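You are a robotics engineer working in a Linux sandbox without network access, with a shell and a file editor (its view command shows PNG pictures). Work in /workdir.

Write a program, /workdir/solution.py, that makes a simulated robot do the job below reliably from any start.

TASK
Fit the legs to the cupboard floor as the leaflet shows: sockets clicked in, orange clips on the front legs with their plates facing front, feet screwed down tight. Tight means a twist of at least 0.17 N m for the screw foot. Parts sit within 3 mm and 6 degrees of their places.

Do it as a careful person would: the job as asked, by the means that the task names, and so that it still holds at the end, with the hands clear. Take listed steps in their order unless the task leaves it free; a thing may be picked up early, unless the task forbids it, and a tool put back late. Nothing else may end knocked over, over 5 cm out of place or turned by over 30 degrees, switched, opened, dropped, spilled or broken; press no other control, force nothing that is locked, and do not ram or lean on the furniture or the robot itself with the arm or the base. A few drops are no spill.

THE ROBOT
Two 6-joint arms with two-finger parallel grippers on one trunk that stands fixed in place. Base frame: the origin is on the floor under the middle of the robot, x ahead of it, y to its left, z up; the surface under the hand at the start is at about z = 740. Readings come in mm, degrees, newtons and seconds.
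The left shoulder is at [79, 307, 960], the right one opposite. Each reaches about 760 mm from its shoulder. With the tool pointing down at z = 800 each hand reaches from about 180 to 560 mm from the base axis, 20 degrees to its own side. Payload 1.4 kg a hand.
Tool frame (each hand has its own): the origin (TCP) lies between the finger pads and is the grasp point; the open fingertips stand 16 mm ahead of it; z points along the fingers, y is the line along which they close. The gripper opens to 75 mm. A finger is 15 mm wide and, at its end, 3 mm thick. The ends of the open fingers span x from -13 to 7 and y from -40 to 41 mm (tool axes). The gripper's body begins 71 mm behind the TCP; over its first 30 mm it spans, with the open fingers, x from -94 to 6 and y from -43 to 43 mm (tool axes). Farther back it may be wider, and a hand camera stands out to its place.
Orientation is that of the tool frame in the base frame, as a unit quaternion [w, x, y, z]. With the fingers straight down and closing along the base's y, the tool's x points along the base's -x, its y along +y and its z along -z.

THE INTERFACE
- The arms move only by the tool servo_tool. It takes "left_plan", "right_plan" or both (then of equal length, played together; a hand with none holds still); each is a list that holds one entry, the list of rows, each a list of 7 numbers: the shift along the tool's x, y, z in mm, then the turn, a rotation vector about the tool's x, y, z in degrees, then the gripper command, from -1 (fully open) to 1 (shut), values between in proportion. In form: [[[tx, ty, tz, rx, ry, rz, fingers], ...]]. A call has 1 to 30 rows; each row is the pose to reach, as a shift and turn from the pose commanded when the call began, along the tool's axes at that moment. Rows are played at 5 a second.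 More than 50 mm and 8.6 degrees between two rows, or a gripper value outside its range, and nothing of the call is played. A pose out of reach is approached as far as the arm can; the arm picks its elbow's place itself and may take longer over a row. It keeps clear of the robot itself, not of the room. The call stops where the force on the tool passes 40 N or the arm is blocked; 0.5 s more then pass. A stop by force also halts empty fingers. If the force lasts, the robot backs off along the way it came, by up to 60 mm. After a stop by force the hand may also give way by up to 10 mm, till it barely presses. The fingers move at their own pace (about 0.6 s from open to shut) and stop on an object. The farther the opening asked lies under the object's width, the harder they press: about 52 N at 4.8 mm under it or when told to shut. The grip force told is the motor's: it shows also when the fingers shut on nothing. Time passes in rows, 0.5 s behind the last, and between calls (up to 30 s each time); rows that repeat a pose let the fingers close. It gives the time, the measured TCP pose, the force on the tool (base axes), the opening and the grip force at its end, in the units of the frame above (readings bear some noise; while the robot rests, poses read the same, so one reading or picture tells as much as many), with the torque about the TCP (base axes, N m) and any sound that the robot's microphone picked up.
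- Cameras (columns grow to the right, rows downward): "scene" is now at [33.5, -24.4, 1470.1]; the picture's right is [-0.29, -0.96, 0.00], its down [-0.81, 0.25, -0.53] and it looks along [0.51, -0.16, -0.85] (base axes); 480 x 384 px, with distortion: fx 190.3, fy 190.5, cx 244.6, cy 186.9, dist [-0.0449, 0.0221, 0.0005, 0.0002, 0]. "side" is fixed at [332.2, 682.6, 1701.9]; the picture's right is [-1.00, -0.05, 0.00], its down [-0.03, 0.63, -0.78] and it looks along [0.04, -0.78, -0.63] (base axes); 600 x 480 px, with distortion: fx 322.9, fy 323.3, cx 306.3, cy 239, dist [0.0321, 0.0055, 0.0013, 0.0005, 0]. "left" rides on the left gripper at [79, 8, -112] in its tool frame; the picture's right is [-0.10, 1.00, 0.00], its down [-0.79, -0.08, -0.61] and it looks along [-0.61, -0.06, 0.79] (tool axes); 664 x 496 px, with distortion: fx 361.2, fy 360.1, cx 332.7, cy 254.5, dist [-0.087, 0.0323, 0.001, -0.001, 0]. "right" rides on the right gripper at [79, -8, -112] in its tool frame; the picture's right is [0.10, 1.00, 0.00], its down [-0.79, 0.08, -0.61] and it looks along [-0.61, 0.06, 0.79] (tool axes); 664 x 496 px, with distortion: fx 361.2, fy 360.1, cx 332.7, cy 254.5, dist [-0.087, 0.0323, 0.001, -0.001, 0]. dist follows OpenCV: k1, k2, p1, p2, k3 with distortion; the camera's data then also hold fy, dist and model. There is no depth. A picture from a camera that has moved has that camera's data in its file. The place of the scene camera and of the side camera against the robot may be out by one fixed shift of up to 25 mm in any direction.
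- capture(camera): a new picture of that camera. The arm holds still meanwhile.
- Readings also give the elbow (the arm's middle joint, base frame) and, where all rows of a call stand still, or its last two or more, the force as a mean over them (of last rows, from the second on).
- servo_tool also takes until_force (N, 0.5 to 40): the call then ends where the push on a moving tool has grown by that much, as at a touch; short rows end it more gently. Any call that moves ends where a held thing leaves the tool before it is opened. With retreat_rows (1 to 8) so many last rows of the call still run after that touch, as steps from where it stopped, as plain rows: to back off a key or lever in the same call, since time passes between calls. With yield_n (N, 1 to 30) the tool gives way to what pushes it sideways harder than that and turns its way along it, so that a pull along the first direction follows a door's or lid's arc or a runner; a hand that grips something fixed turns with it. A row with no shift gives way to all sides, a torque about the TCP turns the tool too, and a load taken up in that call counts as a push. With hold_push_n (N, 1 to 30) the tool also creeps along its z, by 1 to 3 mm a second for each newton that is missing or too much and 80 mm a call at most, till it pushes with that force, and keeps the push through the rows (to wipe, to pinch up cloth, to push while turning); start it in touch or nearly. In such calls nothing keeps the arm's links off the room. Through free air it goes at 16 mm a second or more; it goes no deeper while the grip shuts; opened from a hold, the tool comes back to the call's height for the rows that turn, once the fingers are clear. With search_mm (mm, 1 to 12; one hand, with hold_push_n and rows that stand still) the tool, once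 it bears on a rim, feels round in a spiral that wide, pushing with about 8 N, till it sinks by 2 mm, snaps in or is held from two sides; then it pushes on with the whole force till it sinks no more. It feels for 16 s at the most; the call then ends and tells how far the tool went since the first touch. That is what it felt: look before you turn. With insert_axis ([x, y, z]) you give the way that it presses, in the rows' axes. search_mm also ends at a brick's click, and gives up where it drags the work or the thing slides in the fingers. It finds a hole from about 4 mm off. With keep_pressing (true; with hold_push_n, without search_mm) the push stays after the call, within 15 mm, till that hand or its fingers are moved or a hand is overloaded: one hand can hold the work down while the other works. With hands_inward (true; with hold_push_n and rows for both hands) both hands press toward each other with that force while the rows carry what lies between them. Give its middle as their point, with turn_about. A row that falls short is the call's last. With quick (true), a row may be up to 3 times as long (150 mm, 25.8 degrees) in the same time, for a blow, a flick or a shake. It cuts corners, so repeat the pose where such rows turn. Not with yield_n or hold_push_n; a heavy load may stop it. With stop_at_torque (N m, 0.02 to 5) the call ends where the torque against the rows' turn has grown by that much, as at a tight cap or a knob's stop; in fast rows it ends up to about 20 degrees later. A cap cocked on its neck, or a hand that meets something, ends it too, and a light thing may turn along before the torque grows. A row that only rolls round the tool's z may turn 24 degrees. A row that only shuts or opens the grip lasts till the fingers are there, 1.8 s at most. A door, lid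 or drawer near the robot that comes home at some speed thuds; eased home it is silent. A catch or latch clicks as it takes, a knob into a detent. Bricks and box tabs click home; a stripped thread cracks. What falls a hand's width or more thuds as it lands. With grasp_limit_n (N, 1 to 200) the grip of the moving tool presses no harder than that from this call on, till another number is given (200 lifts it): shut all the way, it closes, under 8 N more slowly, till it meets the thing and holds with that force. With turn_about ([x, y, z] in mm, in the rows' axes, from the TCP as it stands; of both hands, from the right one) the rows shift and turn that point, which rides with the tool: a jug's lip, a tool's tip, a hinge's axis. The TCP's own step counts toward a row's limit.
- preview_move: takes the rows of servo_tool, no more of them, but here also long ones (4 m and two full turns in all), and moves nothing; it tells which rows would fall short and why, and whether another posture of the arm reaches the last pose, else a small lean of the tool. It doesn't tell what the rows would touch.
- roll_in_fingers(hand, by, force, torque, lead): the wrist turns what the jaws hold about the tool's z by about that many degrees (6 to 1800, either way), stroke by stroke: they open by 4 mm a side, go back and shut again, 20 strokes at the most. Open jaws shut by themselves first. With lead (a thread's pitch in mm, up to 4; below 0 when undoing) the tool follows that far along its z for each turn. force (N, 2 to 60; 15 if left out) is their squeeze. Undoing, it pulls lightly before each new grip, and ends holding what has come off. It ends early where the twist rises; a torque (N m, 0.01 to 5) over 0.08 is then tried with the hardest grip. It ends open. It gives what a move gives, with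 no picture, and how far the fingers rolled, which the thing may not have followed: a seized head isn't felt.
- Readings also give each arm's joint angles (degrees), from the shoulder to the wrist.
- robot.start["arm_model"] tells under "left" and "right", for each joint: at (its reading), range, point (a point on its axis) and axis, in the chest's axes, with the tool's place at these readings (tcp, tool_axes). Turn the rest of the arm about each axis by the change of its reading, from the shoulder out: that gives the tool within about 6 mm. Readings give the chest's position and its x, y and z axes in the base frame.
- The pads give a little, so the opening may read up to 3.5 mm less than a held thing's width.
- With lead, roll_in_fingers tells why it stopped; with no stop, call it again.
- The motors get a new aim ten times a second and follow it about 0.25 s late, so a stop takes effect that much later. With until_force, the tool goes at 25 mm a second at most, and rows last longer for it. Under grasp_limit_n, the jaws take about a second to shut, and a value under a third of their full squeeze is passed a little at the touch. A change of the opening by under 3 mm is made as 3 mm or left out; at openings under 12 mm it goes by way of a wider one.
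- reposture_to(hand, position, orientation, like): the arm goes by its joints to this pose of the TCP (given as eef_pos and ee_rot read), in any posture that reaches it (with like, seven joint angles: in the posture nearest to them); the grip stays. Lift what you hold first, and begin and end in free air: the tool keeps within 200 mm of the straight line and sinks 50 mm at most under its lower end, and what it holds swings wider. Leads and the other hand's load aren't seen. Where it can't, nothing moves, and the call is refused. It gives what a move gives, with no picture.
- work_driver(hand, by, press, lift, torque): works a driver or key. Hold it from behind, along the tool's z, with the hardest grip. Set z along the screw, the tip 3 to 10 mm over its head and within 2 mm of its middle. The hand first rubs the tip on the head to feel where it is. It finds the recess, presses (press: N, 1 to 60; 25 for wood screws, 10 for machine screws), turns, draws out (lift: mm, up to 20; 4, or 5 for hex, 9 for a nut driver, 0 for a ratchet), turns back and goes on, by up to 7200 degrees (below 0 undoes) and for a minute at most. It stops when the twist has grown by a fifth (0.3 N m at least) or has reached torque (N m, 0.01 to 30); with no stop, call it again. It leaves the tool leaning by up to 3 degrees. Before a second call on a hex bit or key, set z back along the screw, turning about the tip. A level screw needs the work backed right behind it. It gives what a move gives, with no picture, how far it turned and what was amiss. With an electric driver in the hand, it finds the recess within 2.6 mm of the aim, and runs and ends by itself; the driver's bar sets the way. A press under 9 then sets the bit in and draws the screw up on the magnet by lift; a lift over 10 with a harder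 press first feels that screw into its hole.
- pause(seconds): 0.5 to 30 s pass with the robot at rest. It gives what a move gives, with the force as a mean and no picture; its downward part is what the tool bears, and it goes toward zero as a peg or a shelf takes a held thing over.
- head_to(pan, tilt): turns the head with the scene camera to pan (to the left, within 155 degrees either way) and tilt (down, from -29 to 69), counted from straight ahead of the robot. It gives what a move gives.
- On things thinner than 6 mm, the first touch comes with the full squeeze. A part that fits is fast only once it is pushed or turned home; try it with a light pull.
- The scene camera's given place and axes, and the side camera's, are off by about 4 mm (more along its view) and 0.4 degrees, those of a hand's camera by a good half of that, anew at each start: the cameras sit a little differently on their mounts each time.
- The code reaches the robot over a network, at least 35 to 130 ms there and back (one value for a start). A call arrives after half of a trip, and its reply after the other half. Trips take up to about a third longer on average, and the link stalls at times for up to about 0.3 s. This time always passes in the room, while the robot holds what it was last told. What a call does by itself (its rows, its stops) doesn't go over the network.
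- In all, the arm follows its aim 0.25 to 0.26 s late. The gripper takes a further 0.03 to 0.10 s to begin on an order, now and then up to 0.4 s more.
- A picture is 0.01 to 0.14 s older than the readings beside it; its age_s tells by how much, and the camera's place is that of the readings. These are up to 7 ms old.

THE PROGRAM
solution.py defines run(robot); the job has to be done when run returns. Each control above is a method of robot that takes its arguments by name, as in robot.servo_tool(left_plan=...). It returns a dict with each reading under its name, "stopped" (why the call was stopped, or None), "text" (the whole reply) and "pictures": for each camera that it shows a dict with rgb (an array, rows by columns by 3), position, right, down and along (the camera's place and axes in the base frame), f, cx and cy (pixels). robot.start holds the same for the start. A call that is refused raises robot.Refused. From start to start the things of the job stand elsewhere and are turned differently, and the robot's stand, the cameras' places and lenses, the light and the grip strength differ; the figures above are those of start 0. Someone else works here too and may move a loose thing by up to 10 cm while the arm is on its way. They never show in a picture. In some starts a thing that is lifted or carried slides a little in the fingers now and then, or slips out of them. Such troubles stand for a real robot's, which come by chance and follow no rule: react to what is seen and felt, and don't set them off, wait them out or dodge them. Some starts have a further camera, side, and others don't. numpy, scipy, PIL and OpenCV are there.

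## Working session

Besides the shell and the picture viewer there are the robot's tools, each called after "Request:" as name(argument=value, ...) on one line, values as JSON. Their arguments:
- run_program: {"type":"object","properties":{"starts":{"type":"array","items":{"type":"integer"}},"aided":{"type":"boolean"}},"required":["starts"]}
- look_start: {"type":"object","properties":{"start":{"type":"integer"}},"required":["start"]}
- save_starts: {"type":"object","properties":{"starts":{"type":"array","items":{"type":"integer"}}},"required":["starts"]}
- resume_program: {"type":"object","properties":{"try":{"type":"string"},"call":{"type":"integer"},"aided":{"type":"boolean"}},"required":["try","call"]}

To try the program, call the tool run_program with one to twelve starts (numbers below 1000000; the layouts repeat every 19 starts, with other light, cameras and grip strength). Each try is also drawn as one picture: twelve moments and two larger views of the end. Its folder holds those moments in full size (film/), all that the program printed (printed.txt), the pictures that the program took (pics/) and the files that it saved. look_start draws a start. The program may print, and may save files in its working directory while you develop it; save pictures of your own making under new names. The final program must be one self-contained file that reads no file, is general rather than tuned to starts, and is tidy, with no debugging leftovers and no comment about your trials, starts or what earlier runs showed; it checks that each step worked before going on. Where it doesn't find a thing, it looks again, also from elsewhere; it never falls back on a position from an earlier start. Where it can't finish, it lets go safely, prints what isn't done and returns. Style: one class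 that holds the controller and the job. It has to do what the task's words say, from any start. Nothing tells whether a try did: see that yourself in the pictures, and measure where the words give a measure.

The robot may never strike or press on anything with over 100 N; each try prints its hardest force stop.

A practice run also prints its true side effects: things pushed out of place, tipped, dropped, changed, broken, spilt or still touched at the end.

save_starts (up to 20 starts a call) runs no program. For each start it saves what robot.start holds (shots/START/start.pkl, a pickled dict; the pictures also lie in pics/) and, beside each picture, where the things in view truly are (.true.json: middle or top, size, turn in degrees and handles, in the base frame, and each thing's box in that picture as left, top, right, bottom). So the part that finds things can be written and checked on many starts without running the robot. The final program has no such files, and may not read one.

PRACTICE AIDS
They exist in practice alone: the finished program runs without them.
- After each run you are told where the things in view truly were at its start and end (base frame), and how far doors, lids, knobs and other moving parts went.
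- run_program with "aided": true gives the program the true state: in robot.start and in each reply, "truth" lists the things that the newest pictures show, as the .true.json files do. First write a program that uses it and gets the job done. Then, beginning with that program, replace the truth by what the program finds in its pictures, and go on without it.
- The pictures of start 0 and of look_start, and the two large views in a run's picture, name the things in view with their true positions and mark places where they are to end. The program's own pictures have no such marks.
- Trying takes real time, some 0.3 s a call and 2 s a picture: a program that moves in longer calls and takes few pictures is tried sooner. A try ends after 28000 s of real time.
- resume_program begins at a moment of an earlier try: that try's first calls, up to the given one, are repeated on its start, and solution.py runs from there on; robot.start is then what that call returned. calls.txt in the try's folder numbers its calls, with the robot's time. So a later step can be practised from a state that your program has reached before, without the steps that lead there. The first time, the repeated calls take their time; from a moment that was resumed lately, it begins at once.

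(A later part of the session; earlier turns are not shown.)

```bash
cd /workdir; for st in 25 26 29 31; do echo == $st; awk '/DROPPED/{p=1} p' runs/021_start$st/log.txt | grep -E "DROPPED|SETBACK|FOUND|TRAVEL|RIGHTING|SETDOWN|locate.* [0-9.]*[1-9][0-9.]* sup" | grep -v "FOUND [a-z]* \[\] " | cut -c1-190 | head -24; done
```

```text
== 25
DROPPED socket [413.3, 98.3, 894.4] # 90
SETBACK a socket slipped out of the fingers # 90 p 29 138.6
FOUND socket [([417.0, 117.0], 30, 0)] 1.5s []
DROPPED leg [452.0, -11.6, 902.9] # 239
SETBACK a leg slipped out of the fingers # 239 p 67 360.7
SETBACK a leg can't be found # 299 p 86 451.1
SETBACK a leg can't be found # 348 p 102 533.4
SETBACK a leg can't be found # 400 p 118 624.4
SETBACK a leg can't be found # 452 p 134 710.4
SETBACK a leg can't be found # 503 p 150 796.2
SETBACK a leg can't be found # 552 p 166 876.5
FOUND leg [([546.0, -202.0], -68, 95.5)] 3.0s [([501.0, -215.0, 756.0], 96)]
FOUND leg [([546.0, -202.0], -68, 95.5)] 3.3s [([501.0, -215.0, 756.0], 96)]
SETBACK no hand can stand a fallen leg up # 580 p 175 930.3
FOUND leg [([546.0, -201.0], -70, 95.5)] 1.6s [([501.0, -215.0, 756.0], 96)]
FOUND leg [([546.0, -201.0], -70, 95.5)] 2.0s [([501.0, -215.0, 756.0], 96)]
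SETBACK no hand can stand a fallen leg up # 591 p 179 949.2
FOUND leg [([546.0, -201.0], -70, 95.5)] 1.7s [([501.0, -215.0, 756.0], 96)]
FOUND leg [([546.0, -201.0], -70, 95.5)] 1.7s [([501.0, -215.0, 756.0], 96)]
SETBACK no hand can stand a fallen leg up # 602 p 183 965.7
== 26
DROPPED socket [232.0, 258.7, 916.6] # 147
SETBACK a socket slipped out of the fingers # 147 p 44 210.3
FOUND socket [([429.0, 227.0], -87, 108)] 1.7s []
FOUND socket [([429.0, 227.0], -87, 108)] 1.8s [([408.0, 225.0, 764.0], 109)]
SETBACK no hand can stand a fallen socket up # 163 p 48 238.0
SETBACK a socket can't be found # 223 p 67 330.4
FOUND socket [([411.0, 126.0], 2, 0)] 1.6s [([408.0, 225.0, 764.0], 109)]
SETBACK a socket is not where it was # 256 p 77 386.2
FOUND socket [([428.0, 229.0], -87, 108)] 2.3s [([408.0, 225.0, 764.0], 109)]
SETBACK a socket can't be found # 318 p 97 479.1
FOUND socket [([428.0, 229.0], -88, 108)] 1.3s [([408.0, 225.0, 764.0], 109)]
FOUND socket [([428.0, 229.0], -88, 108)] 1.4s [([408.0, 225.0, 764.0], 109)]
SETBACK no hand can stand a fallen socket up # 371 p 114 563.6
SETBACK a socket can't be found # 431 p 133 658.1
FOUND socket [([428.0, 229.0], -88, 108)] 2.2s [([408.0, 225.0, 764.0], 109)]
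FOUND socket [([428.0, 229.0], -88, 108)] 2.5s [([408.0, 225.0, 764.0], 109)]
SETBACK no hand can stand a fallen socket up # 484 p 150 743.3
SETBACK a socket can't be found # 543 p 169 832.0
== 29
DROPPED socket [450.5, 61.0, 885.7] # 64
SETBACK a socket slipped out of the fingers # 64 p 24 102.5
FOUND socket [([460.0, 79.0], 36, 0)] 1.6s []
DROPPED leg [268.3, -209.1, 902.0] # 263
SETBACK a leg slipped out of the fingers # 263 p 61 351.4
FOUND leg [([286.0, -228.0], 33, 95.5)] 2.6s [([311.0, -268.0, 756.0], 96)]
SETBACK a leg can't be found # 403 p 103 567.0
FOUND leg [([287.0, -228.0], 32, 95.5)] 5.6s [([311.0, -268.0, 756.0], 96)]
FOUND leg [([287.0, -228.0], 32, 95.5)] 5.4s [([311.0, -268.0, 756.0], 96)]
RIGHTING leg 95.5 right -57.60617499051 -35.0 [422.8  71.  758. ] cost 2.5 0.2s
   locate p121 leg 95.5 sup 0.78 n 168 [-0.9 -0.3  0. ] 5.0 true ([311.0, -268.0, 756.0], -154.0, 96)
SETDOWN True [422.8  71.  758. ] # 474
FOUND leg [([430.0, 77.0], -3, 0)] 1.2s []
DROPPED clip [374.4, -146.2, 901.6] # 545
SETBACK a clip slipped out of the fingers # 545 p 139 794.2
FOUND clip [([382.0, -165.0], -71, 0)] 2.5s []
DROPPED foot [605.5, 64.2, 915.2] # 905
SETBACK a foot slipped out of the fingers # 905 p 200 1363.0
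FOUND foot [([616.0, 75.0], 0, 0)] 0.8s []
== 31
DROPPED socket [368.4, 25.2, 868.1] # 65
SETBACK a socket slipped out of the fingers # 65 p 24 110.0
FOUND socket [([377.0, 43.0], -90, 0)] 2.2s []
DROPPED leg [532.1, -228.0, 963.4] # 221
SETBACK a leg slipped out of the fingers # 221 p 61 327.5
FOUND leg [([548.0, -267.0], 27, 95.5)] 1.6s [([566.0, -306.0, 756.0], 96)]
SETBACK a leg can't be found # 355 p 103 541.6
SETBACK a leg can't be found # 403 p 119 624.1
FOUND leg [([547.0, -266.0], 28, 95.5)] 2.8s [([566.0, -306.0, 756.0], 96)]
FOUND leg [([547.0, -266.0], 28, 95.5)] 2.9s [([566.0, -306.0, 756.0], 96)]
SETBACK no hand can stand a fallen leg up # 430 p 128 681.4
FOUND leg [([547.0, -267.0], 28, 95.5)] 1.8s [([566.0, -306.0, 756.0], 96)]
FOUND leg [([547.0, -267.0], 28, 95.5)] 1.8s [([566.0, -306.0, 756.0], 96)]
SETBACK no hand can stand a fallen leg up # 441 p 132 699.4
SETBACK a leg can't be found # 499 p 151 789.4
SETBACK a leg can't be found # 547 p 167 870.4
FOUND leg [([547.0, -267.0], 28, 95.5)] 2.9s [([566.0, -306.0, 756.0], 96)]
SETBACK a leg can't be found # 600 p 184 972.3
FOUND leg [([548.0, -264.0], 28, 95.5)] 2.5s [([566.0, -306.0, 756.0], 96)]
FOUND leg [([548.0, -264.0], 28, 95.5)] 2.7s [([566.0, -306.0, 756.0], 96)]
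SETBACK no hand can stand a fallen leg up # 629 p 193 1026.6
FOUND leg [([547.0, -267.0], 29, 95.5)] 1.6s [([566.0, -306.0, 756.0], 96)]
FOUND leg [([186.0, -507.0], 68, 0)] 6.0s [([566.0, -306.0, 756.0], 96)]
SETBACK a leg is not where it was # 696 p 215 1144.9
```

```bash
cd /workdir && ls && wc -l src/*.py && cat dev/mk.sh && cat dev/x7.py && cat dev/x6.py && cat dev/sn.py && cat tmp/ed.py
```

```text
__pycache__
dev
pics
runs
shots
solution.py
src
start0
tmp
  168 src/a_geom.py
  151 src/b_parts.py
  230 src/c_vision.py
  715 src/d_robot.py
  491 src/e_job.py
 1755 total
#!/bin/bash
# build a development solution.py from the sources and an experiment file
cd /workdir
{ echo "import sys; sys.path.insert(0,'/workdir/dev')"; echo "from harness import *"; for f in src/[a-z]_*.py; do cat $f; echo; echo; done; cat dev/instr.py; cat $1; } > solution.py
python3 -m py_compile solution.py
class Dropper(Rec):
    """lets a carried part go now and then, to exercise the recovery"""
    def servo_tool(s,**k):
        f=s.fitter; h='left' if 'left_plan' in k else 'right'; p=f.held[h]; call=Rec.__getattr__(s,'servo_tool'); rows=k[h+'_plan'][0]
        if p is not None and len(k)==1 and len(rows)>=6 and p.kind is KINDS[p.name] and id(p.spread)!=0:
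            done=sum(q.name==p.name and q.corner is not None for q in f.parts)
            if (p.name,done) in s.todo:
                s.todo.remove((p.name,done)); i=int(s.rng.integers(2,len(rows))); w=1-(p.kind.width+7)/37.5
                part=[list(r) for r in rows[:i+1]]+[list(rows[i])]*2
                part=part[:i]+[r[:6]+[w] for r in part[i:]]
                call(**{h+'_plan':[part[:30]]}); o=call(**{h+'_plan':[[[0.]*6+[1.]]]}); log('DROPPED',p.name,o[h+'_eef_pos'],'#',s.n); return o
        return call(**k)
def run(robot):
    r=Dropper(robot); r.rng=np.random.default_rng(int(abs(sum(robot.start['right_eef_pos'])*10+robot.start['pictures']['left']['rgb'].sum())))
    r.todo=[(n,int(r.rng.integers(KINDS[n].count))) for n in KINDS]
    r.fitter=LegFitter(r); go(r.fitter)
def run(robot):
    go(LegFitter(Rec(robot)))
# reads the snapshots of a try
exec(open('/workdir/dev/off.py').read())
TRUE={'socket':'leg socket','leg':'cabinet leg','clip':'plinth clip','foot':'screw foot','floor':'cupboard floor'}
class Snaps:
    def __init__(s,run,st):
        s.d=rundir(run,st); s.R={}; f=open(s.d+'/snaps.pkl','rb')
        while True:
            try: r=pickle.load(f)
            except EOFError: break
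            s.R[r['n']]=r
        s.files=sorted((p for p in glob.glob(s.d+'/pics/*.png') if int(os.path.basename(p).split('_')[0])>0),key=lambda p:int(os.path.basename(p).split('_')[0]))
    def fitter(s,n,when='before'):
        f=LegFitter.__new__(LegFitter); f.__dict__.update(pickle.loads(s.R[n][when])); f.truth=s.R[n]['truth']
        
        if 'leaflet' in f.__dict__: f.leaflets=[] if f.leaflet is None else [f.leaflet]; f.jig=None
        f.__dict__.setdefault('setbacks',0); f.__dict__.setdefault('tried',[])
        for p in f.parts:
            if not hasattr(p,'kind'): p.kind=KINDS[p.name]
        return f
    def at(s,n,when='before'):
        r=s.R[n]; f=s.fitter(n,when); rgb=np.array(Image.open(s.files[n-1]).convert('RGB'))
        v=make_view(dict(rgb=rgb,**r['cam'])); v.rgb=rgb.astype(np.float32); v.hand,v.joints,v.opening=r['hand'],r['joints'],r['opening']
        v.ground_height=f.ground_height; f.aim(v); return f,v
def true(f,name,near):
    L=[x for x in f.truth or [] if x['name']==TRUE[name]]
    return min(L,key=lambda x:np.linalg.norm(np.array(x['centre'])-near)) if L else None
def sub(fn,a,b):
    s=open(fn).read(); assert s.count(a)==1,(fn,a,s.count(a)); open(fn,'w').write(s.replace(a,b))
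def cut(fn,a,b,new):
    s=open(fn).read(); assert s.count(a)==1,(fn,a,s.count(a)); i=s.index(a); j=s.index(b,i+1) if b else len(s); open(fn,'w').write(s[:i]+new+s[j:])
A,B,C,D,E=['/workdir/src/'+n+'.py' for n in('a_geom','b_parts','c_vision','d_robot','e_job')]
```

```bash
cd /workdir && cat src/a_*.py src/b_*.py
```

```text
import functools
import itertools
from types import SimpleNamespace as Record

import cv2
import numpy as np
from scipy.ndimage import map_coordinates, maximum_filter
from scipy.spatial.transform import Rotation

# ---------------------------------------------------------------- poses and arms

SIDE = {"right": 1, "left": -1}
POINT_DOWN = np.diag([-1.0, 1.0, -1.0])
JOINT_LOW = np.array([-148.0, -88, 30, -88, 2, -118])
JOINT_HIGH = np.array([173.0, 118, 175, 88, 178, 118])
JOINT_ZERO = np.array([0.0, 0, 90, 90, 90, 0])
WRIST_TO_TCP = np.array([-44.0, 0, -166.3])
SHELF_EDGE = (163, 0, 857)  # on the upper front edge of the robot's own shelf, which carries the arms
SHADE_REACH = 215  # nearer to the shelf than this, a part may stand in its shadow
SHELF_LOW, SHELF_HIGH = (-200, -470, 810), (168, 470, 861)  # the box round it that the hands keep out of


def turn(axis, degrees):
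    """Rotation matrices about coordinate axis 0, 1 or 2."""
    c, s = np.cos(np.radians(degrees)), np.sin(np.radians(degrees))
    i, j = (axis + 1) % 3, (axis + 2) % 3
    m = np.zeros(c.shape + (3, 3))
    m[..., axis, axis], m[..., i, i], m[..., i, j], m[..., j, i], m[..., j, j] = 1, c, -s, s, c
    return m


def pose(rotation=np.eye(3), position=(0, 0, 0)):
    m = np.zeros(rotation.shape[:-2] + (4, 4))
    m[..., :3, :3], m[..., :3, 3], m[..., 3, 3] = rotation, position, 1
    return m


def shift(x=0.0, y=0.0, z=0.0):
    return pose(position=(x, y, z))


def upright(x, y, z, yaw=0.0):
    return pose(turn(2, yaw), (x, y, z))


def tool_pose(position, heading, pitch):
    """The tool pointing down, leant by pitch toward its heading; the camera trails behind."""
    return pose(turn(2, heading) @ turn(1, -pitch) @ POINT_DOWN, position)


def inverse(m):
    return pose(m[:3, :3].T, -m[:3, :3].T @ m[:3, 3])


def apply(m, points):
    return np.asarray(points) @ m[:3, :3].T + m[:3, 3]


def apply_each(poses, points):
    return points @ np.swapaxes(poses[..., :3, :3], -1, -2) + poses[..., None, :3, 3]


def from_step(step):
    """Pose from a shift (mm) and a rotation vector (degrees)."""
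    return pose(cv2.Rodrigues(np.radians(np.asarray(step[3:], float)))[0], step[:3])


def to_step(m):
    return np.r_[m[:3, 3], Rotation.from_matrix(m[:3, :3]).as_rotvec(degrees=True)]


def yaw_of(m):
    return np.degrees(np.arctan2(m[1, 0], m[0, 0]))


def tilt_of(m):
    return np.degrees(np.arccos(np.clip(m[2, 2], -1, 1)))


def wrap(angle, period=360.0):
    return (angle + period / 2) % period - period / 2


def between(a, b, t):
    """The pose a fraction t of the way from a to b."""
    return a @ from_step(t * to_step(inverse(a) @ b))


def beyond(*gaps):
    """Distance to a solid from the gaps to its faces along axes at right angles; negative inside it."""
    return np.sqrt(sum(np.maximum(gap, 0) ** 2 for gap in gaps)) + np.minimum(functools.reduce(np.maximum, gaps), 0)


def to_box(points, low, high):
    return beyond(*(np.abs(points[..., i] - (low[i] + high[i]) / 2) - (high[i] - low[i]) / 2 for i in range(3)))


def to_post(points, x, y, radius, top):
    return beyond(np.sqrt((points[..., 0] - x) ** 2 + (points[..., 1] - y) ** 2) - radius, points[..., 2] - top)


def to_robot(points):
    """Distance from points to the robot's shelf and the arms' bases."""
    return np.min([to_box(points, SHELF_LOW, SHELF_HIGH)] + [to_post(points, 60, y, 68, 1060) for y in (-300, 300)], 0)


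def shelf_gap(eyes, sights):
    """How far ahead of the robot's shelf these lines of sight pass."""
    reaches = [(z - eyes[..., 2]) / np.minimum(sights[..., 2], -1e-6) for z in (SHELF_LOW[2], SHELF_HIGH[2])]
    gaps = [np.where(reach > 0, eyes[..., 0] + reach * sights[..., 0] - SHELF_HIGH[0], np.inf) for reach in reaches]
    return np.where(sights[..., 2] < 0, np.minimum(*gaps), np.inf)


def lifted(tools, rise):
    """Tool poses raised by rise; close to the robot's shelf they come out from it as they go up."""
    tools = tools.copy()
    tools[..., 0, 3] += np.clip(SHELF_HIGH[0] + 40 - tools[..., 0, 3], 0, rise)
    tools[..., 2, 3] += rise
    return tools


def arm_frames(hand, joints):
    """Frames of the six joints, then of the tool."""
    s, angles = SIDE[hand], np.transpose(joints - JOINT_ZERO)
    links = [((60, -300 * s, 960), 2, s), ((20, 0, 0), 1, 1), ((0, 0, 264), 1, 1),
             ((245, 0, 60), 1, 1), ((0, 0, -74), 0, -s), ((0, 0, 0), 2, -s)]
    frames, m = [], np.eye(4)
    for (offset, axis, sign), angle in zip(links, angles):
        m = m @ pose(turn(axis, sign * angle), offset)
        frames.append(m)
    return frames + [m @ pose(POINT_DOWN, WRIST_TO_TCP)]


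def arm_joints(hand, tool):
    """Joint angles (..., 6) for tool poses (..., 4, 4); NaN where the arm is too short."""
    s = SIDE[hand]
    hand_axes = tool[..., :3, :3] @ POINT_DOWN
    wrist = tool[..., :3, 3] - hand_axes @ WRIST_TO_TCP - [60, -300 * s, 960]
    swing = np.arctan2(wrist[..., 1], wrist[..., 0])
    cos, sin = np.cos(swing)[..., None], np.sin(swing)[..., None]
    ahead = cos * hand_axes[..., 0, :] + sin * hand_axes[..., 1, :]
    across = cos * hand_axes[..., 1, :] - sin * hand_axes[..., 0, :]
    lean = np.arctan2(ahead[..., 2], hand_axes[..., 2, 2])
    sway = -np.arcsin(np.clip(across[..., 2], -1, 1))
    roll = np.arctan2(across[..., 0], across[..., 1])
    x = np.hypot(wrist[..., 0], wrist[..., 1]) - 20 + 74 * np.sin(lean)
    y = wrist[..., 2] + 74 * np.cos(lean)
    forearm = np.hypot(245, 60)
    c = (x * x + y * y - 264 ** 2 - forearm ** 2) / (2 * 264 * forearm)
    bend = np.arccos(np.where(np.abs(c) <= 1, c, np.nan))
    shoulder = np.arctan2(x, y) - np.arctan2(forearm * np.sin(bend), 264 + forearm * c)
    elbow = bend - np.arctan2(245, 60)
    angles = [s * swing, shoulder, elbow, lean - shoulder - elbow, -s * sway, -s * roll]
    return np.degrees(np.stack(angles, -1)) + JOINT_ZERO


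def gravity_torques(hand, frames):
    """Torque (N m) of the links' weight about each joint."""
    s, at = SIDE[hand], [f[:3, 3] for f in frames]
    axes = [frames[0][:3, 2], frames[1][:3, 1], frames[2][:3, 1], frames[3][:3, 1],
            -s * frames[4][:3, 0], -s * frames[5][:3, 2]]
    masses = [(1.5, (at[1] + at[2]) / 2), (1.0, (at[2] + at[3]) / 2), (0.45, (at[3] + at[4]) / 2),
              (0.4, at[4]), (0.7, apply(frames[5], [-8, 0, -70]))]
    torques = np.zeros(6)
    for j in range(1, 6):
        arm = sum(mass * (centre - at[j]) for mass, centre in masses[j - 1:])
        torques[j] = 0.00981 * (arm[0] * axes[j][1] - arm[1] * axes[j][0])
    return torques
# ---------------------------------------------------------------- shapes (mm)

TABLE = 740.0
FLOOR_TOP = TABLE + 18
FLOOR_HALF = (150.3, 130.3)
CORNERS = [(-105.0, -75.0), (105.0, -75.0), (-105.0, 85.0), (105.0, 85.0)]  # the front is at -y
PEGS = [(x, y, 0) for x in (-16, 16) for y in (-16, 16)]
LEAFLET_HALF, LEAFLET_LEAN = 210.0, 28.0
JIG_BOXES = [((-86, 17, 0), (86, 450, 28)), ((-15, -3, 0), (15, 20, 9)), ((-20, 20, 0), (8, 110, 48)),
             ((-60, 105, 0), (100, 450, 110))]
JIG_LEAFLET = (205, 305, 0)  # like the boxes, from the tip of the green tab that holds the neighbouring jig down
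PAD = np.array([0.0, 0.0, 8.0])  # the tool point that a gripped part's axis passes through


def circle(radius, z, sides=24):
    a = np.arange(sides) * 2 * np.pi / sides
    r = radius * 2 / (1 + np.cos(np.pi / sides))
    return np.c_[r * np.cos(a), r * np.sin(a), np.full(sides, float(z))]


def rectangle(half_x, half_y, z):
    return np.array([[half_x, half_y, z], [-half_x, half_y, z], [-half_x, -half_y, z], [half_x, -half_y, z]], float)


def turned(*profile):
    return np.concatenate([circle(radius, z) for radius, z in profile])


def box(xs, ys, zs):
    return np.array(list(itertools.product(xs, ys, zs)), float)


def make_shape(tone, solids, marks=(), ground=()):
    """Convex solids, lines on their tops and lines beneath them; a line run clockwise is dark inside."""
    return Record(tone=tone, solids=list(solids), marks=list(marks), ground=list(ground))


def socket_shape():
    plate = [rectangle(*half, z) for half in ((25.6, 24.6), (24.6, 25.6)) for z in (11, 13.9)]
    plate += [rectangle(24.6, 24.6, z) for z in (10, 14.9)]
    solids = [np.concatenate(plate), turned((18.65, 15), (18.65, 35))]
    return make_shape("dark", solids, [rectangle(11.27, 11.27, 35)[::-1]])


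def leg_shape():
    return make_shape("dark", [box((-10.9, 10.9), (-10.9, 10.9), (0, 20)), turned((16, 20), (16, 24.5), (14, 26.5)),
                               turned((13.85, 24), (13.85, 69.5), (12.5, 71.5)), turned((17.45, 31.7), (17.45, 36)),
                               turned((12.25, 71), (12.25, 90), (10.9, 92))])


def clip_shape():
    angles = np.radians(np.linspace(126, 414, 13))
    ring = [np.array([[r * np.cos(a), r * np.sin(a), z] for r in (15, 19) for a in pair for z in (0.1, 15.9)])
            for pair in zip(angles, angles[1:])]
    return make_shape("orange", ring + [box((-7.3, 7.3), (-28, -16), (0.1, 15.9)),
                                        box((-22, 22), (-31, -27.8), (0.1, 15.9))])


def foot_shape():
    """Against the white floor a foot may be the brighter or the darker."""
    solids = [turned((25, 24), (25, 30.3), (23.8, 32)), turned((17.05, 0), (17.05, 24))]
    return make_shape("either", solids, [circle(23.6, 32)])


def finger_solids(opening):
    lower = [[6.4, 0, 14.8], [-5.7, 0, 14.8], [6.4, 2.3, 14.8], [-5.7, 2.3, 14.8], [-26.6, 3, -11.4]]
    middle = [[-26.6, 0, -11.4], [6.4, 7.2, -11.4], [6.4, 0, -11.4]]
    upper = [[-74.3, 0.8, -46.2], [6.4, 21.7, -46.2], [6.4, 1, -46.2]]
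    return [(np.array(corners) + [0, opening / 2, 0]) * [1, side, 1]
            for side in (-1, 1) for corners in (lower + middle, middle + upper)]


def gripper_solids(opening):
    half = opening / 2 + 25
    return finger_solids(opening) + [box((-80, 6.4), (-half, half), (-70, -50)), box((-80, 6.4), (-50, 50), (-110, -70))]


def gripper_points(opening):
    """Points over the outside of the hand, its camera and the wrist."""
    points = []
    for share in np.linspace(0, 1, 7):
        z, back = 16 - 61 * share, -6 - 75 * share
        for x, side in itertools.product(np.linspace(back, 6.5, 2 + int(4 * share)), (-1, 1)):
            points += [[x, side * opening / 2, z], [x, side * (opening / 2 + 3 + 24 * share ** 1.5), z]]
    half = opening / 2 + 35
    points = [points, box(np.linspace(-94, 6, 6), np.linspace(-half, half, 8), (-50,)),
              box((-94, -44, 6), (-half, half), (-68,)), box((-94, -44, 6), (-45, 45), (-95,)),
              box((10, 28, 46, 64), (-8, 8), (-114,)), box((70, 88, 100), (-22, 0, 22), (-130, -104))]
    points += [circle(r, z, 8) + [-44, 0, 0] for r, z in ((34, -120), (55, -150), (75, -180))]
    return np.concatenate(points)


def probes(*rings):
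    """Pairs of points just inside and outside a part's outline; x is toward the camera."""
    pairs = [[(r * np.cos(a), r * np.sin(a), z) for r in (inner, outer)]
             for z, inner, outer, degrees in rings for a in np.radians(degrees)]
    return np.array(pairs)


def make_kind(name, shape, rough=None, extras=(), **facts):
    """A kind of part as it stands upright.

    rough: its shape from afar; extras: solids left out of the shape; tiers: radii and tops that it stays within;
    width, grip: its width and height where the pads take it; period: its symmetry in degrees, 0 if round;
    seat: its height over the floor's top when home; travel: the way from first touch to there;
    hover: the gap left for a look; push: the force (N) that brings it home; slack: how far off it still goes in.
    """
    return Record(name=name, shape=shape, rough=rough or shape, solids=shape.solids + list(extras), tilt=0,
                  rise=facts["height"] - facts["grip"] + 26, **facts)


def dropped(name, tilt, **changes):
    """A kind of part as it may rest after a fall; from its tilt a hand can turn it to the tilt righted."""
    kind = KINDS[name]
    bare = make_shape(kind.shape.tone, kind.shape.solids)
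    facts = dict(vars(kind), tilt=tilt, rough=bare, probes=probes((14, 8, 50, range(0, 360, 30))))
    if tilt:
        facts.update(shape=bare, righted=0, rise=48, period=kind.period if tilt == 180 else 360,
                     tiers=[(max(kind.height / 2, 35), kind.height / 2 + 24)])
    return Record(**{**facts, **changes})


def resting(kind, tilt):
    """Pose of a part that is tilted by so much and touches the ground under its middle."""
    tilted = pose(turn(0, tilt)) @ shift(z=-kind.height / 2)
    return shift(z=-apply(tilted, np.concatenate(kind.solids))[:, 2].min()) @ tilted


KINDS = {kind.name: kind for kind in (
    make_kind("socket", socket_shape(), extras=[box((-20, 20), (-20, 20), (0, 10))], tiers=[(33, 15), (19, 35)],
              count=4, height=35, width=38, opening=62, grip=28, period=90,
              seat=-10, travel=10, hover=25, push=22, slack=1.1,
              probes=probes((13, 20, 42, range(-90, 91, 30)), (35, 8, 38, [140, 180, 220]), (33, 13, 40, [-110, 110]))),
    make_kind("leg", leg_shape(), tiers=[(19, 36), (17, 92)],
              count=4, height=92, width=28, opening=56, grip=56, period=90,
              seat=5, travel=20, hover=25, push=14, slack=1.1,
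              probes=probes(*[(z, 6, 22, [-90, 90]) for z in (10, 30, 50, 70, 88)], (92, 3, 21, [160, 200]),
                            (0, 5, 25, [-20, 20]))),
    make_kind("clip", clip_shape(), tiers=[(36, 16)],
              count=2, height=16, width=37, opening=60, grip=12.5, period=360,
              seat=41, travel=56, hover=14, push=14, slack=2.5,
              probes=probes((10, 16, 46, range(0, 360, 30)))),
    make_kind("foot", foot_shape(), rough=make_shape("white", foot_shape().solids[:1]), tiers=[(25, 32)],
              count=4, height=32, width=50, opening=74, grip=27, period=0,
              seat=74.3, travel=22.7, hover=14, push=8, slack=1.6,
              probes=probes((30, 18, 32, range(90, 271, 30)), (25, 18, 34, range(-60, 61, 30)))))}
DROPPED = [dropped("socket", 108, grip=12.5, width=51, opening=74),
           dropped("socket", 180, grip=12.5, width=51, opening=74, righted=100),
           dropped("leg", 95.5, grip=50), dropped("clip", 90, grip=8), dropped("foot", 0), dropped("foot", 72),
           dropped("foot", 180, grip=10, width=34, opening=62, righted=95)]
THREAD_START, THREAD_PITCH = 15.7, 4.0  # a foot rests this far over its seat before it is turned
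```

```bash
cd /workdir && cat src/c_*.py
```

```text
# ---------------------------------------------------------------- pictures


def make_view(picture):
    rgb = cv2.GaussianBlur(picture["rgb"].astype(np.float32), (0, 0), 0.8)
    grey = rgb.mean(2)
    lit = rgb[grey > np.percentile(grey, 40)]
    rgb /= np.median(lit / (lit.mean(1, keepdims=True) + 1), 0)
    red, green, blue = rgb.transpose(2, 0, 1)
    return Record(grey=grey, orange=(red - blue) / np.median(lit), size=np.array(grey.shape[::-1]),
                  green=np.argwhere((green > 1.3 * red + 4) & (green > 1.03 * blue))[:, ::-1],
                  focal=np.array([picture["f"], picture["fy"]]), dist=picture["dist"],
                  centre=np.array([picture["cx"], picture["cy"]]), robot=np.zeros(grey.shape, np.uint8))


def distort(view, flat):
    """Pixels of points on the plane one unit ahead of the camera."""
    flat = np.clip(flat, -2, 2)
    x, y = flat[..., 0], flat[..., 1]
    k1, k2, p1, p2, _ = view.dist
    r2 = x * x + y * y
    scale = 1 + r2 * (k1 + k2 * r2)
    bent = np.stack([x * scale + 2 * p1 * x * y + p2 * (r2 + 2 * x * x),
                     y * scale + 2 * p2 * x * y + p1 * (r2 + 2 * y * y)], -1)
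    return bent * view.focal + view.centre


def flatten(points):
    return points[..., :2] / np.maximum(points[..., 2:], 1e-3)


def project(view, points):
    return distort(view, flatten(points))


def rays(view, pixels):
    flat = (pixels - view.centre) / view.focal
    for _ in range(8):
        flat = flat + (pixels - distort(view, flat)) / view.focal
    return np.concatenate([flat, np.ones_like(flat[..., :1])], -1)


def sample(image, pixels):
    return map_coordinates(image, [pixels[..., 1], pixels[..., 0]], order=1, mode="nearest")


def usable(view, mask, pixels, border=3):
    """Which pixels lie in the picture and off the mask."""
    inside = np.all((pixels >= border) & (pixels < view.size - 1 - border), -1)
    at = np.clip(np.rint(pixels), 0, view.size - 1).astype(int)
    return inside & (mask[at[..., 1], at[..., 0]] == 0)


def hull_of(flat):
    return cv2.convexHull((flat * 1000).astype(np.float32), returnPoints=False)[:, 0]


def paint(view, mask, solids, to_camera, margin):
    """Marks convex solids in a mask, grown by margin pixels."""
    for corners in solids:
        points = apply(to_camera, corners)
        points = points[points[:, 2] > 10]
        if len(points) < 3:
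            continue
        flat = flatten(points)
        ring = flat[hull_of(flat)]
        steps = np.linspace(0, 1, 4, endpoint=False)[:, None]
        ring = (ring[:, None] + steps * (np.roll(ring, -1, 0) - ring)[:, None]).reshape(-1, 2)
        polygon = np.rint(distort(view, ring) * 8).astype(np.int32)
        cv2.fillPoly(mask, [polygon], 1, shift=3)
        if margin:
            cv2.polylines(mask, [polygon], True, 1, 2 * margin + 1, shift=3)
    return mask


def shelf_mask(view):
    """The pixels that the robot's own shelf covers."""
    pixels = np.stack(np.meshgrid(*(np.arange(2, size, 4.0) for size in view.size)), -1)
    covered = shelf_gap(view.camera[:3, 3], rays(view, pixels) @ view.camera[:3, :3].T) < 0
    return cv2.resize(covered.astype(np.uint8), view.grey.shape[::-1], interpolation=cv2.INTER_NEAREST)


def along_ring(ring, to_camera, view, spacing):
    """Points spread round a closed line, about spacing pixels apart, and their directions."""
    seen = apply(to_camera, ring)
    sides = np.roll(ring, -1, 0) - ring
    flat = np.clip(flatten(seen), -2, 2)
    lengths = np.linalg.norm(np.roll(flat, -1, 0) - flat, axis=1) * view.focal[0] + 1e-9
    ends = np.cumsum(lengths)
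    marks = np.arange(spacing / 2, ends[-1], spacing)
    side = np.searchsorted(ends, marks)
    share = 1 - (ends[side] - marks) / lengths[side]
    directions = sides[side] / np.linalg.norm(sides[side], axis=1, keepdims=True)
    return ring[side] + share[:, None] * sides[side], directions


def outline(view, shape, to_camera, mask, spacing=3.0):
    """Visible edge points of a shape: model points, pixels, and normals toward the brighter side."""
    rings, hulls = [], []
    for corners in shape.solids:
        seen = apply(to_camera, corners)
        if seen[:, 2].min() > 20:
            order = hull_of(flatten(seen))
            rings.append(corners[order])
            hulls.append(flatten(seen)[order])
    found = [along_ring(r, to_camera, view, spacing) for r in rings + shape.ground + shape.marks]
    if not found:
        return np.zeros((0, 3)), np.zeros((0, 2)), np.zeros((0, 2))
    owner = np.concatenate([np.full(len(f[0]), i) for i, f in enumerate(found)])
    points, directions = (np.concatenate(part) for part in zip(*found))
    pixels = project(view, apply(to_camera, points))
    keep = usable(view, mask, pixels)
    points, directions, pixels, owner = points[keep], directions[keep], pixels[keep], owner[keep]
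    ahead = project(view, apply(to_camera, points + 0.1 * directions)) - pixels
    normals = np.c_[ahead[:, 1], -ahead[:, 0]] / (np.linalg.norm(ahead, axis=1, keepdims=True) + 1e-12)
    outside = flatten(apply(to_camera, points)) + normals / view.focal
    hidden = np.zeros(len(points), bool)
    for i, hull in enumerate(hulls):
        sides = np.roll(hull, -1, 0) - hull
        offsets = outside[:, None] - hull
        hidden |= np.all(sides[:, 0] * offsets[..., 1] - sides[:, 1] * offsets[..., 0] > 0, 1) & (owner != i)
    hidden &= owner < len(rings) + len(shape.ground)
    if shape.tone != "dark":
        normals[owner < len(rings)] *= -1
    return points[~hidden], pixels[~hidden], normals[~hidden]


def contrast_of(view, tone, front, back):
    """How much brighter (for orange parts, more orange) the picture is at the front pixels than at the back."""
    if tone == "orange":
        return 0.6 * (sample(view.orange, front) - sample(view.orange, back))
    front, back = sample(view.grey, front), sample(view.grey, back)
    contrast = (front - back) / (np.maximum(front, back).max(-1, keepdims=True) + 8)
    return np.abs(contrast) if tone == "either" else contrast


def find_edges(view, tone, pixels, normals, reach):
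    """Offset of the best edge along each normal, and its contrast."""
    offsets = np.arange(-reach, reach + 0.25, 0.5)
    spots = pixels[:, None] + offsets[:, None] * normals[:, None]
    steps = contrast_of(view, tone, spots + normals[:, None], spots - normals[:, None])
    peak = (steps[:, 1:-1] >= steps[:, :-2]) & (steps[:, 1:-1] > steps[:, 2:])
    merit = np.where(peak, steps[:, 1:-1] * (1 - 0.6 * (offsets[1:-1] / reach) ** 2), -1)
    best, rows = merit.argmax(1), np.arange(len(pixels))
    a, b, c = (steps[rows, best + i] for i in range(3))
    fine = 0.25 * (a - c) / np.minimum(a - 2 * b + c, -1e-9)
    return offsets[best + 1] + np.clip(fine, -0.25, 0.25), np.where(merit[rows, best] > 0, b, 0)


def fit_shape(view, shape, place, covariance, mask, start=None, reaches=(7, 5, 3, 2.5, 2.5)):
    """Fits x so that the shape at the camera-frame pose place(x) lies on the picture's edges."""
    prior = np.linalg.inv(covariance)
    x = np.zeros(len(prior)) if start is None else np.array(start, float)
    unseen = Record(x=x, covariance=covariance, support=0.0, count=0, to_camera=place(x))
    for reach in reaches:
        points, pixels, normals = outline(view, shape, place(x), mask)
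        if len(points) < 12:
            return unseen
        offsets, contrast = find_edges(view, shape.tone, pixels, normals, reach)
        slopes = np.stack([np.sum((project(view, apply(place(x + d), points)) - pixels) * normals, 1)
                           for d in 1e-3 * np.eye(len(x))], 1) / 1e-3
        trust = np.clip((contrast - 0.02) / 0.08, 0, 1)
        step = np.zeros(len(x))
        for scale in np.array([1, 0.5, 0.25, 0.2]) * reach:
            weights = trust / (1 + ((offsets - slopes @ step) / scale) ** 2) ** 2 / 0.7 ** 2
            information = prior + slopes.T @ (weights[:, None] * slopes)
            step = np.linalg.solve(information, slopes.T @ (weights * offsets) - prior @ x)
        x = x + step
    support = np.mean((np.abs(offsets - slopes @ step) < 1.0) & (contrast > 0.03))
    return Record(x=x, covariance=np.linalg.inv(information), support=support, count=len(points), to_camera=place(x))


def slide_shape(view, shape, to_camera, mask, reach):
    """Slides a shape's outline over the picture; gives the best match and the pose that goes with it."""
    _, pixels, normals = outline(view, shape, to_camera, mask, 5.0)
    if len(pixels) < 8:
        return -1.0, to_camera
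    span = np.arange(-reach, reach + 1, 2.0)
    shifts = np.stack(np.meshgrid(span, span), -1).reshape(-1, 1, 2)
    spots = (pixels + shifts)[:, :, None]
    steps = contrast_of(view, shape.tone, spots + 1.5 * normals[:, None], spots - 1.5 * normals[:, None])[..., 0]
    scores = np.clip(steps, -0.1, 0.15).mean(1) * (1 - 0.1 * np.sum(shifts[:, 0] ** 2, 1) / reach ** 2)
    best = scores.argmax()
    return scores[best], shift(*(shifts[best, 0] / view.focal * to_camera[2, 3])) @ to_camera


def probe_contrast(view, tone, inside, outside):
    """Sum of the contrasts between pairs of world points (..., pairs, 3), and how many pairs are in sight."""
    pixels = [project(view, apply(view.from_world, points)) for points in (inside, outside)]
    seen = usable(view, view.robot, pixels[0]) & usable(view, view.robot, pixels[1])
    contrast = np.zeros(seen.shape)
    contrast[seen] = contrast_of(view, tone, *(p[seen][:, None] for p in pixels))[:, 0] * (-1 if tone == "dark" else 1)
    return np.clip(contrast, -0.2, 0.4).sum(-1), seen.sum(-1)


def part_candidates(views, kind, xs, ys):
    """Places on the table or the floor where the views agree on such a part, the best first."""
    cells = np.stack(np.meshgrid(xs, ys, indexing="ij"), -1)
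    total, count = np.zeros(cells.shape[:2]), np.zeros(cells.shape[:2])
    for view in views:
        spots = np.dstack([cells, view.ground_height(cells)])
        near = usable(view, view.robot * 0, project(view, apply(view.from_world, spots)), -20)
        toward = view.camera[:3, 3] - spots[near]
        near_enough = np.linalg.norm(toward, axis=1) < 650
        toward = (toward[:, 0] + 1j * toward[:, 1]) / np.hypot(toward[:, 0], toward[:, 1])
        offsets = toward[:, None, None] * (kind.probes[..., 0] + 1j * kind.probes[..., 1])
        points = np.stack([offsets.real, offsets.imag, kind.probes[..., 2] + 0 * offsets.real], -1)
        points += spots[near][:, None, None]
        contrast, seen = probe_contrast(view, kind.rough.tone, points[:, :, 0], points[:, :, 1])
        total[near] += contrast * near_enough
        count[near] += seen * near_enough
    score = total / (count + 0.7 * len(kind.probes))
    peaks = np.argwhere((score == maximum_filter(score, 7)) & (score > 0.04))
    return [spots[tuple(p)] for p in sorted(peaks, key=lambda p: -score[tuple(p)])]


def sheet_candidates(views, ring, frame, xs, ys, yaws, number):
    """Poses at which a white sheet's outline (a ring in the frame's xy plane) stands out best."""
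    shares = (np.arange(7)[:, None] + 0.5) / 7
    sides = np.roll(ring, -1, 0) - ring
    edge = (ring[:, None] + shares * sides[:, None]).reshape(-1, 3)
    outward = np.repeat(np.cross(sides, [0, 0, 1]) / np.linalg.norm(sides, axis=1, keepdims=True), 7, 0)
    cells = np.stack(np.meshgrid(xs, ys, [0.0], indexing="ij"), -1)
    score = np.zeros((len(yaws), len(xs), len(ys)))
    for i, yaw in enumerate(yaws):
        inside, outside = (apply(upright(0, 0, 0, yaw) @ frame, edge + d * outward) + cells for d in (-11, 13))
        total, count = np.sum([probe_contrast(v, "white", inside, outside) for v in views], 0)
        score[i] = total / (count + 0.5 * len(edge))
    peaks = np.argwhere((score == maximum_filter(score, 5)) & (score > 0.05))
    return [(xs[i], ys[j], yaws[k]) for k, i, j in sorted(peaks, key=lambda p: -score[tuple(p)])[:number]]
```

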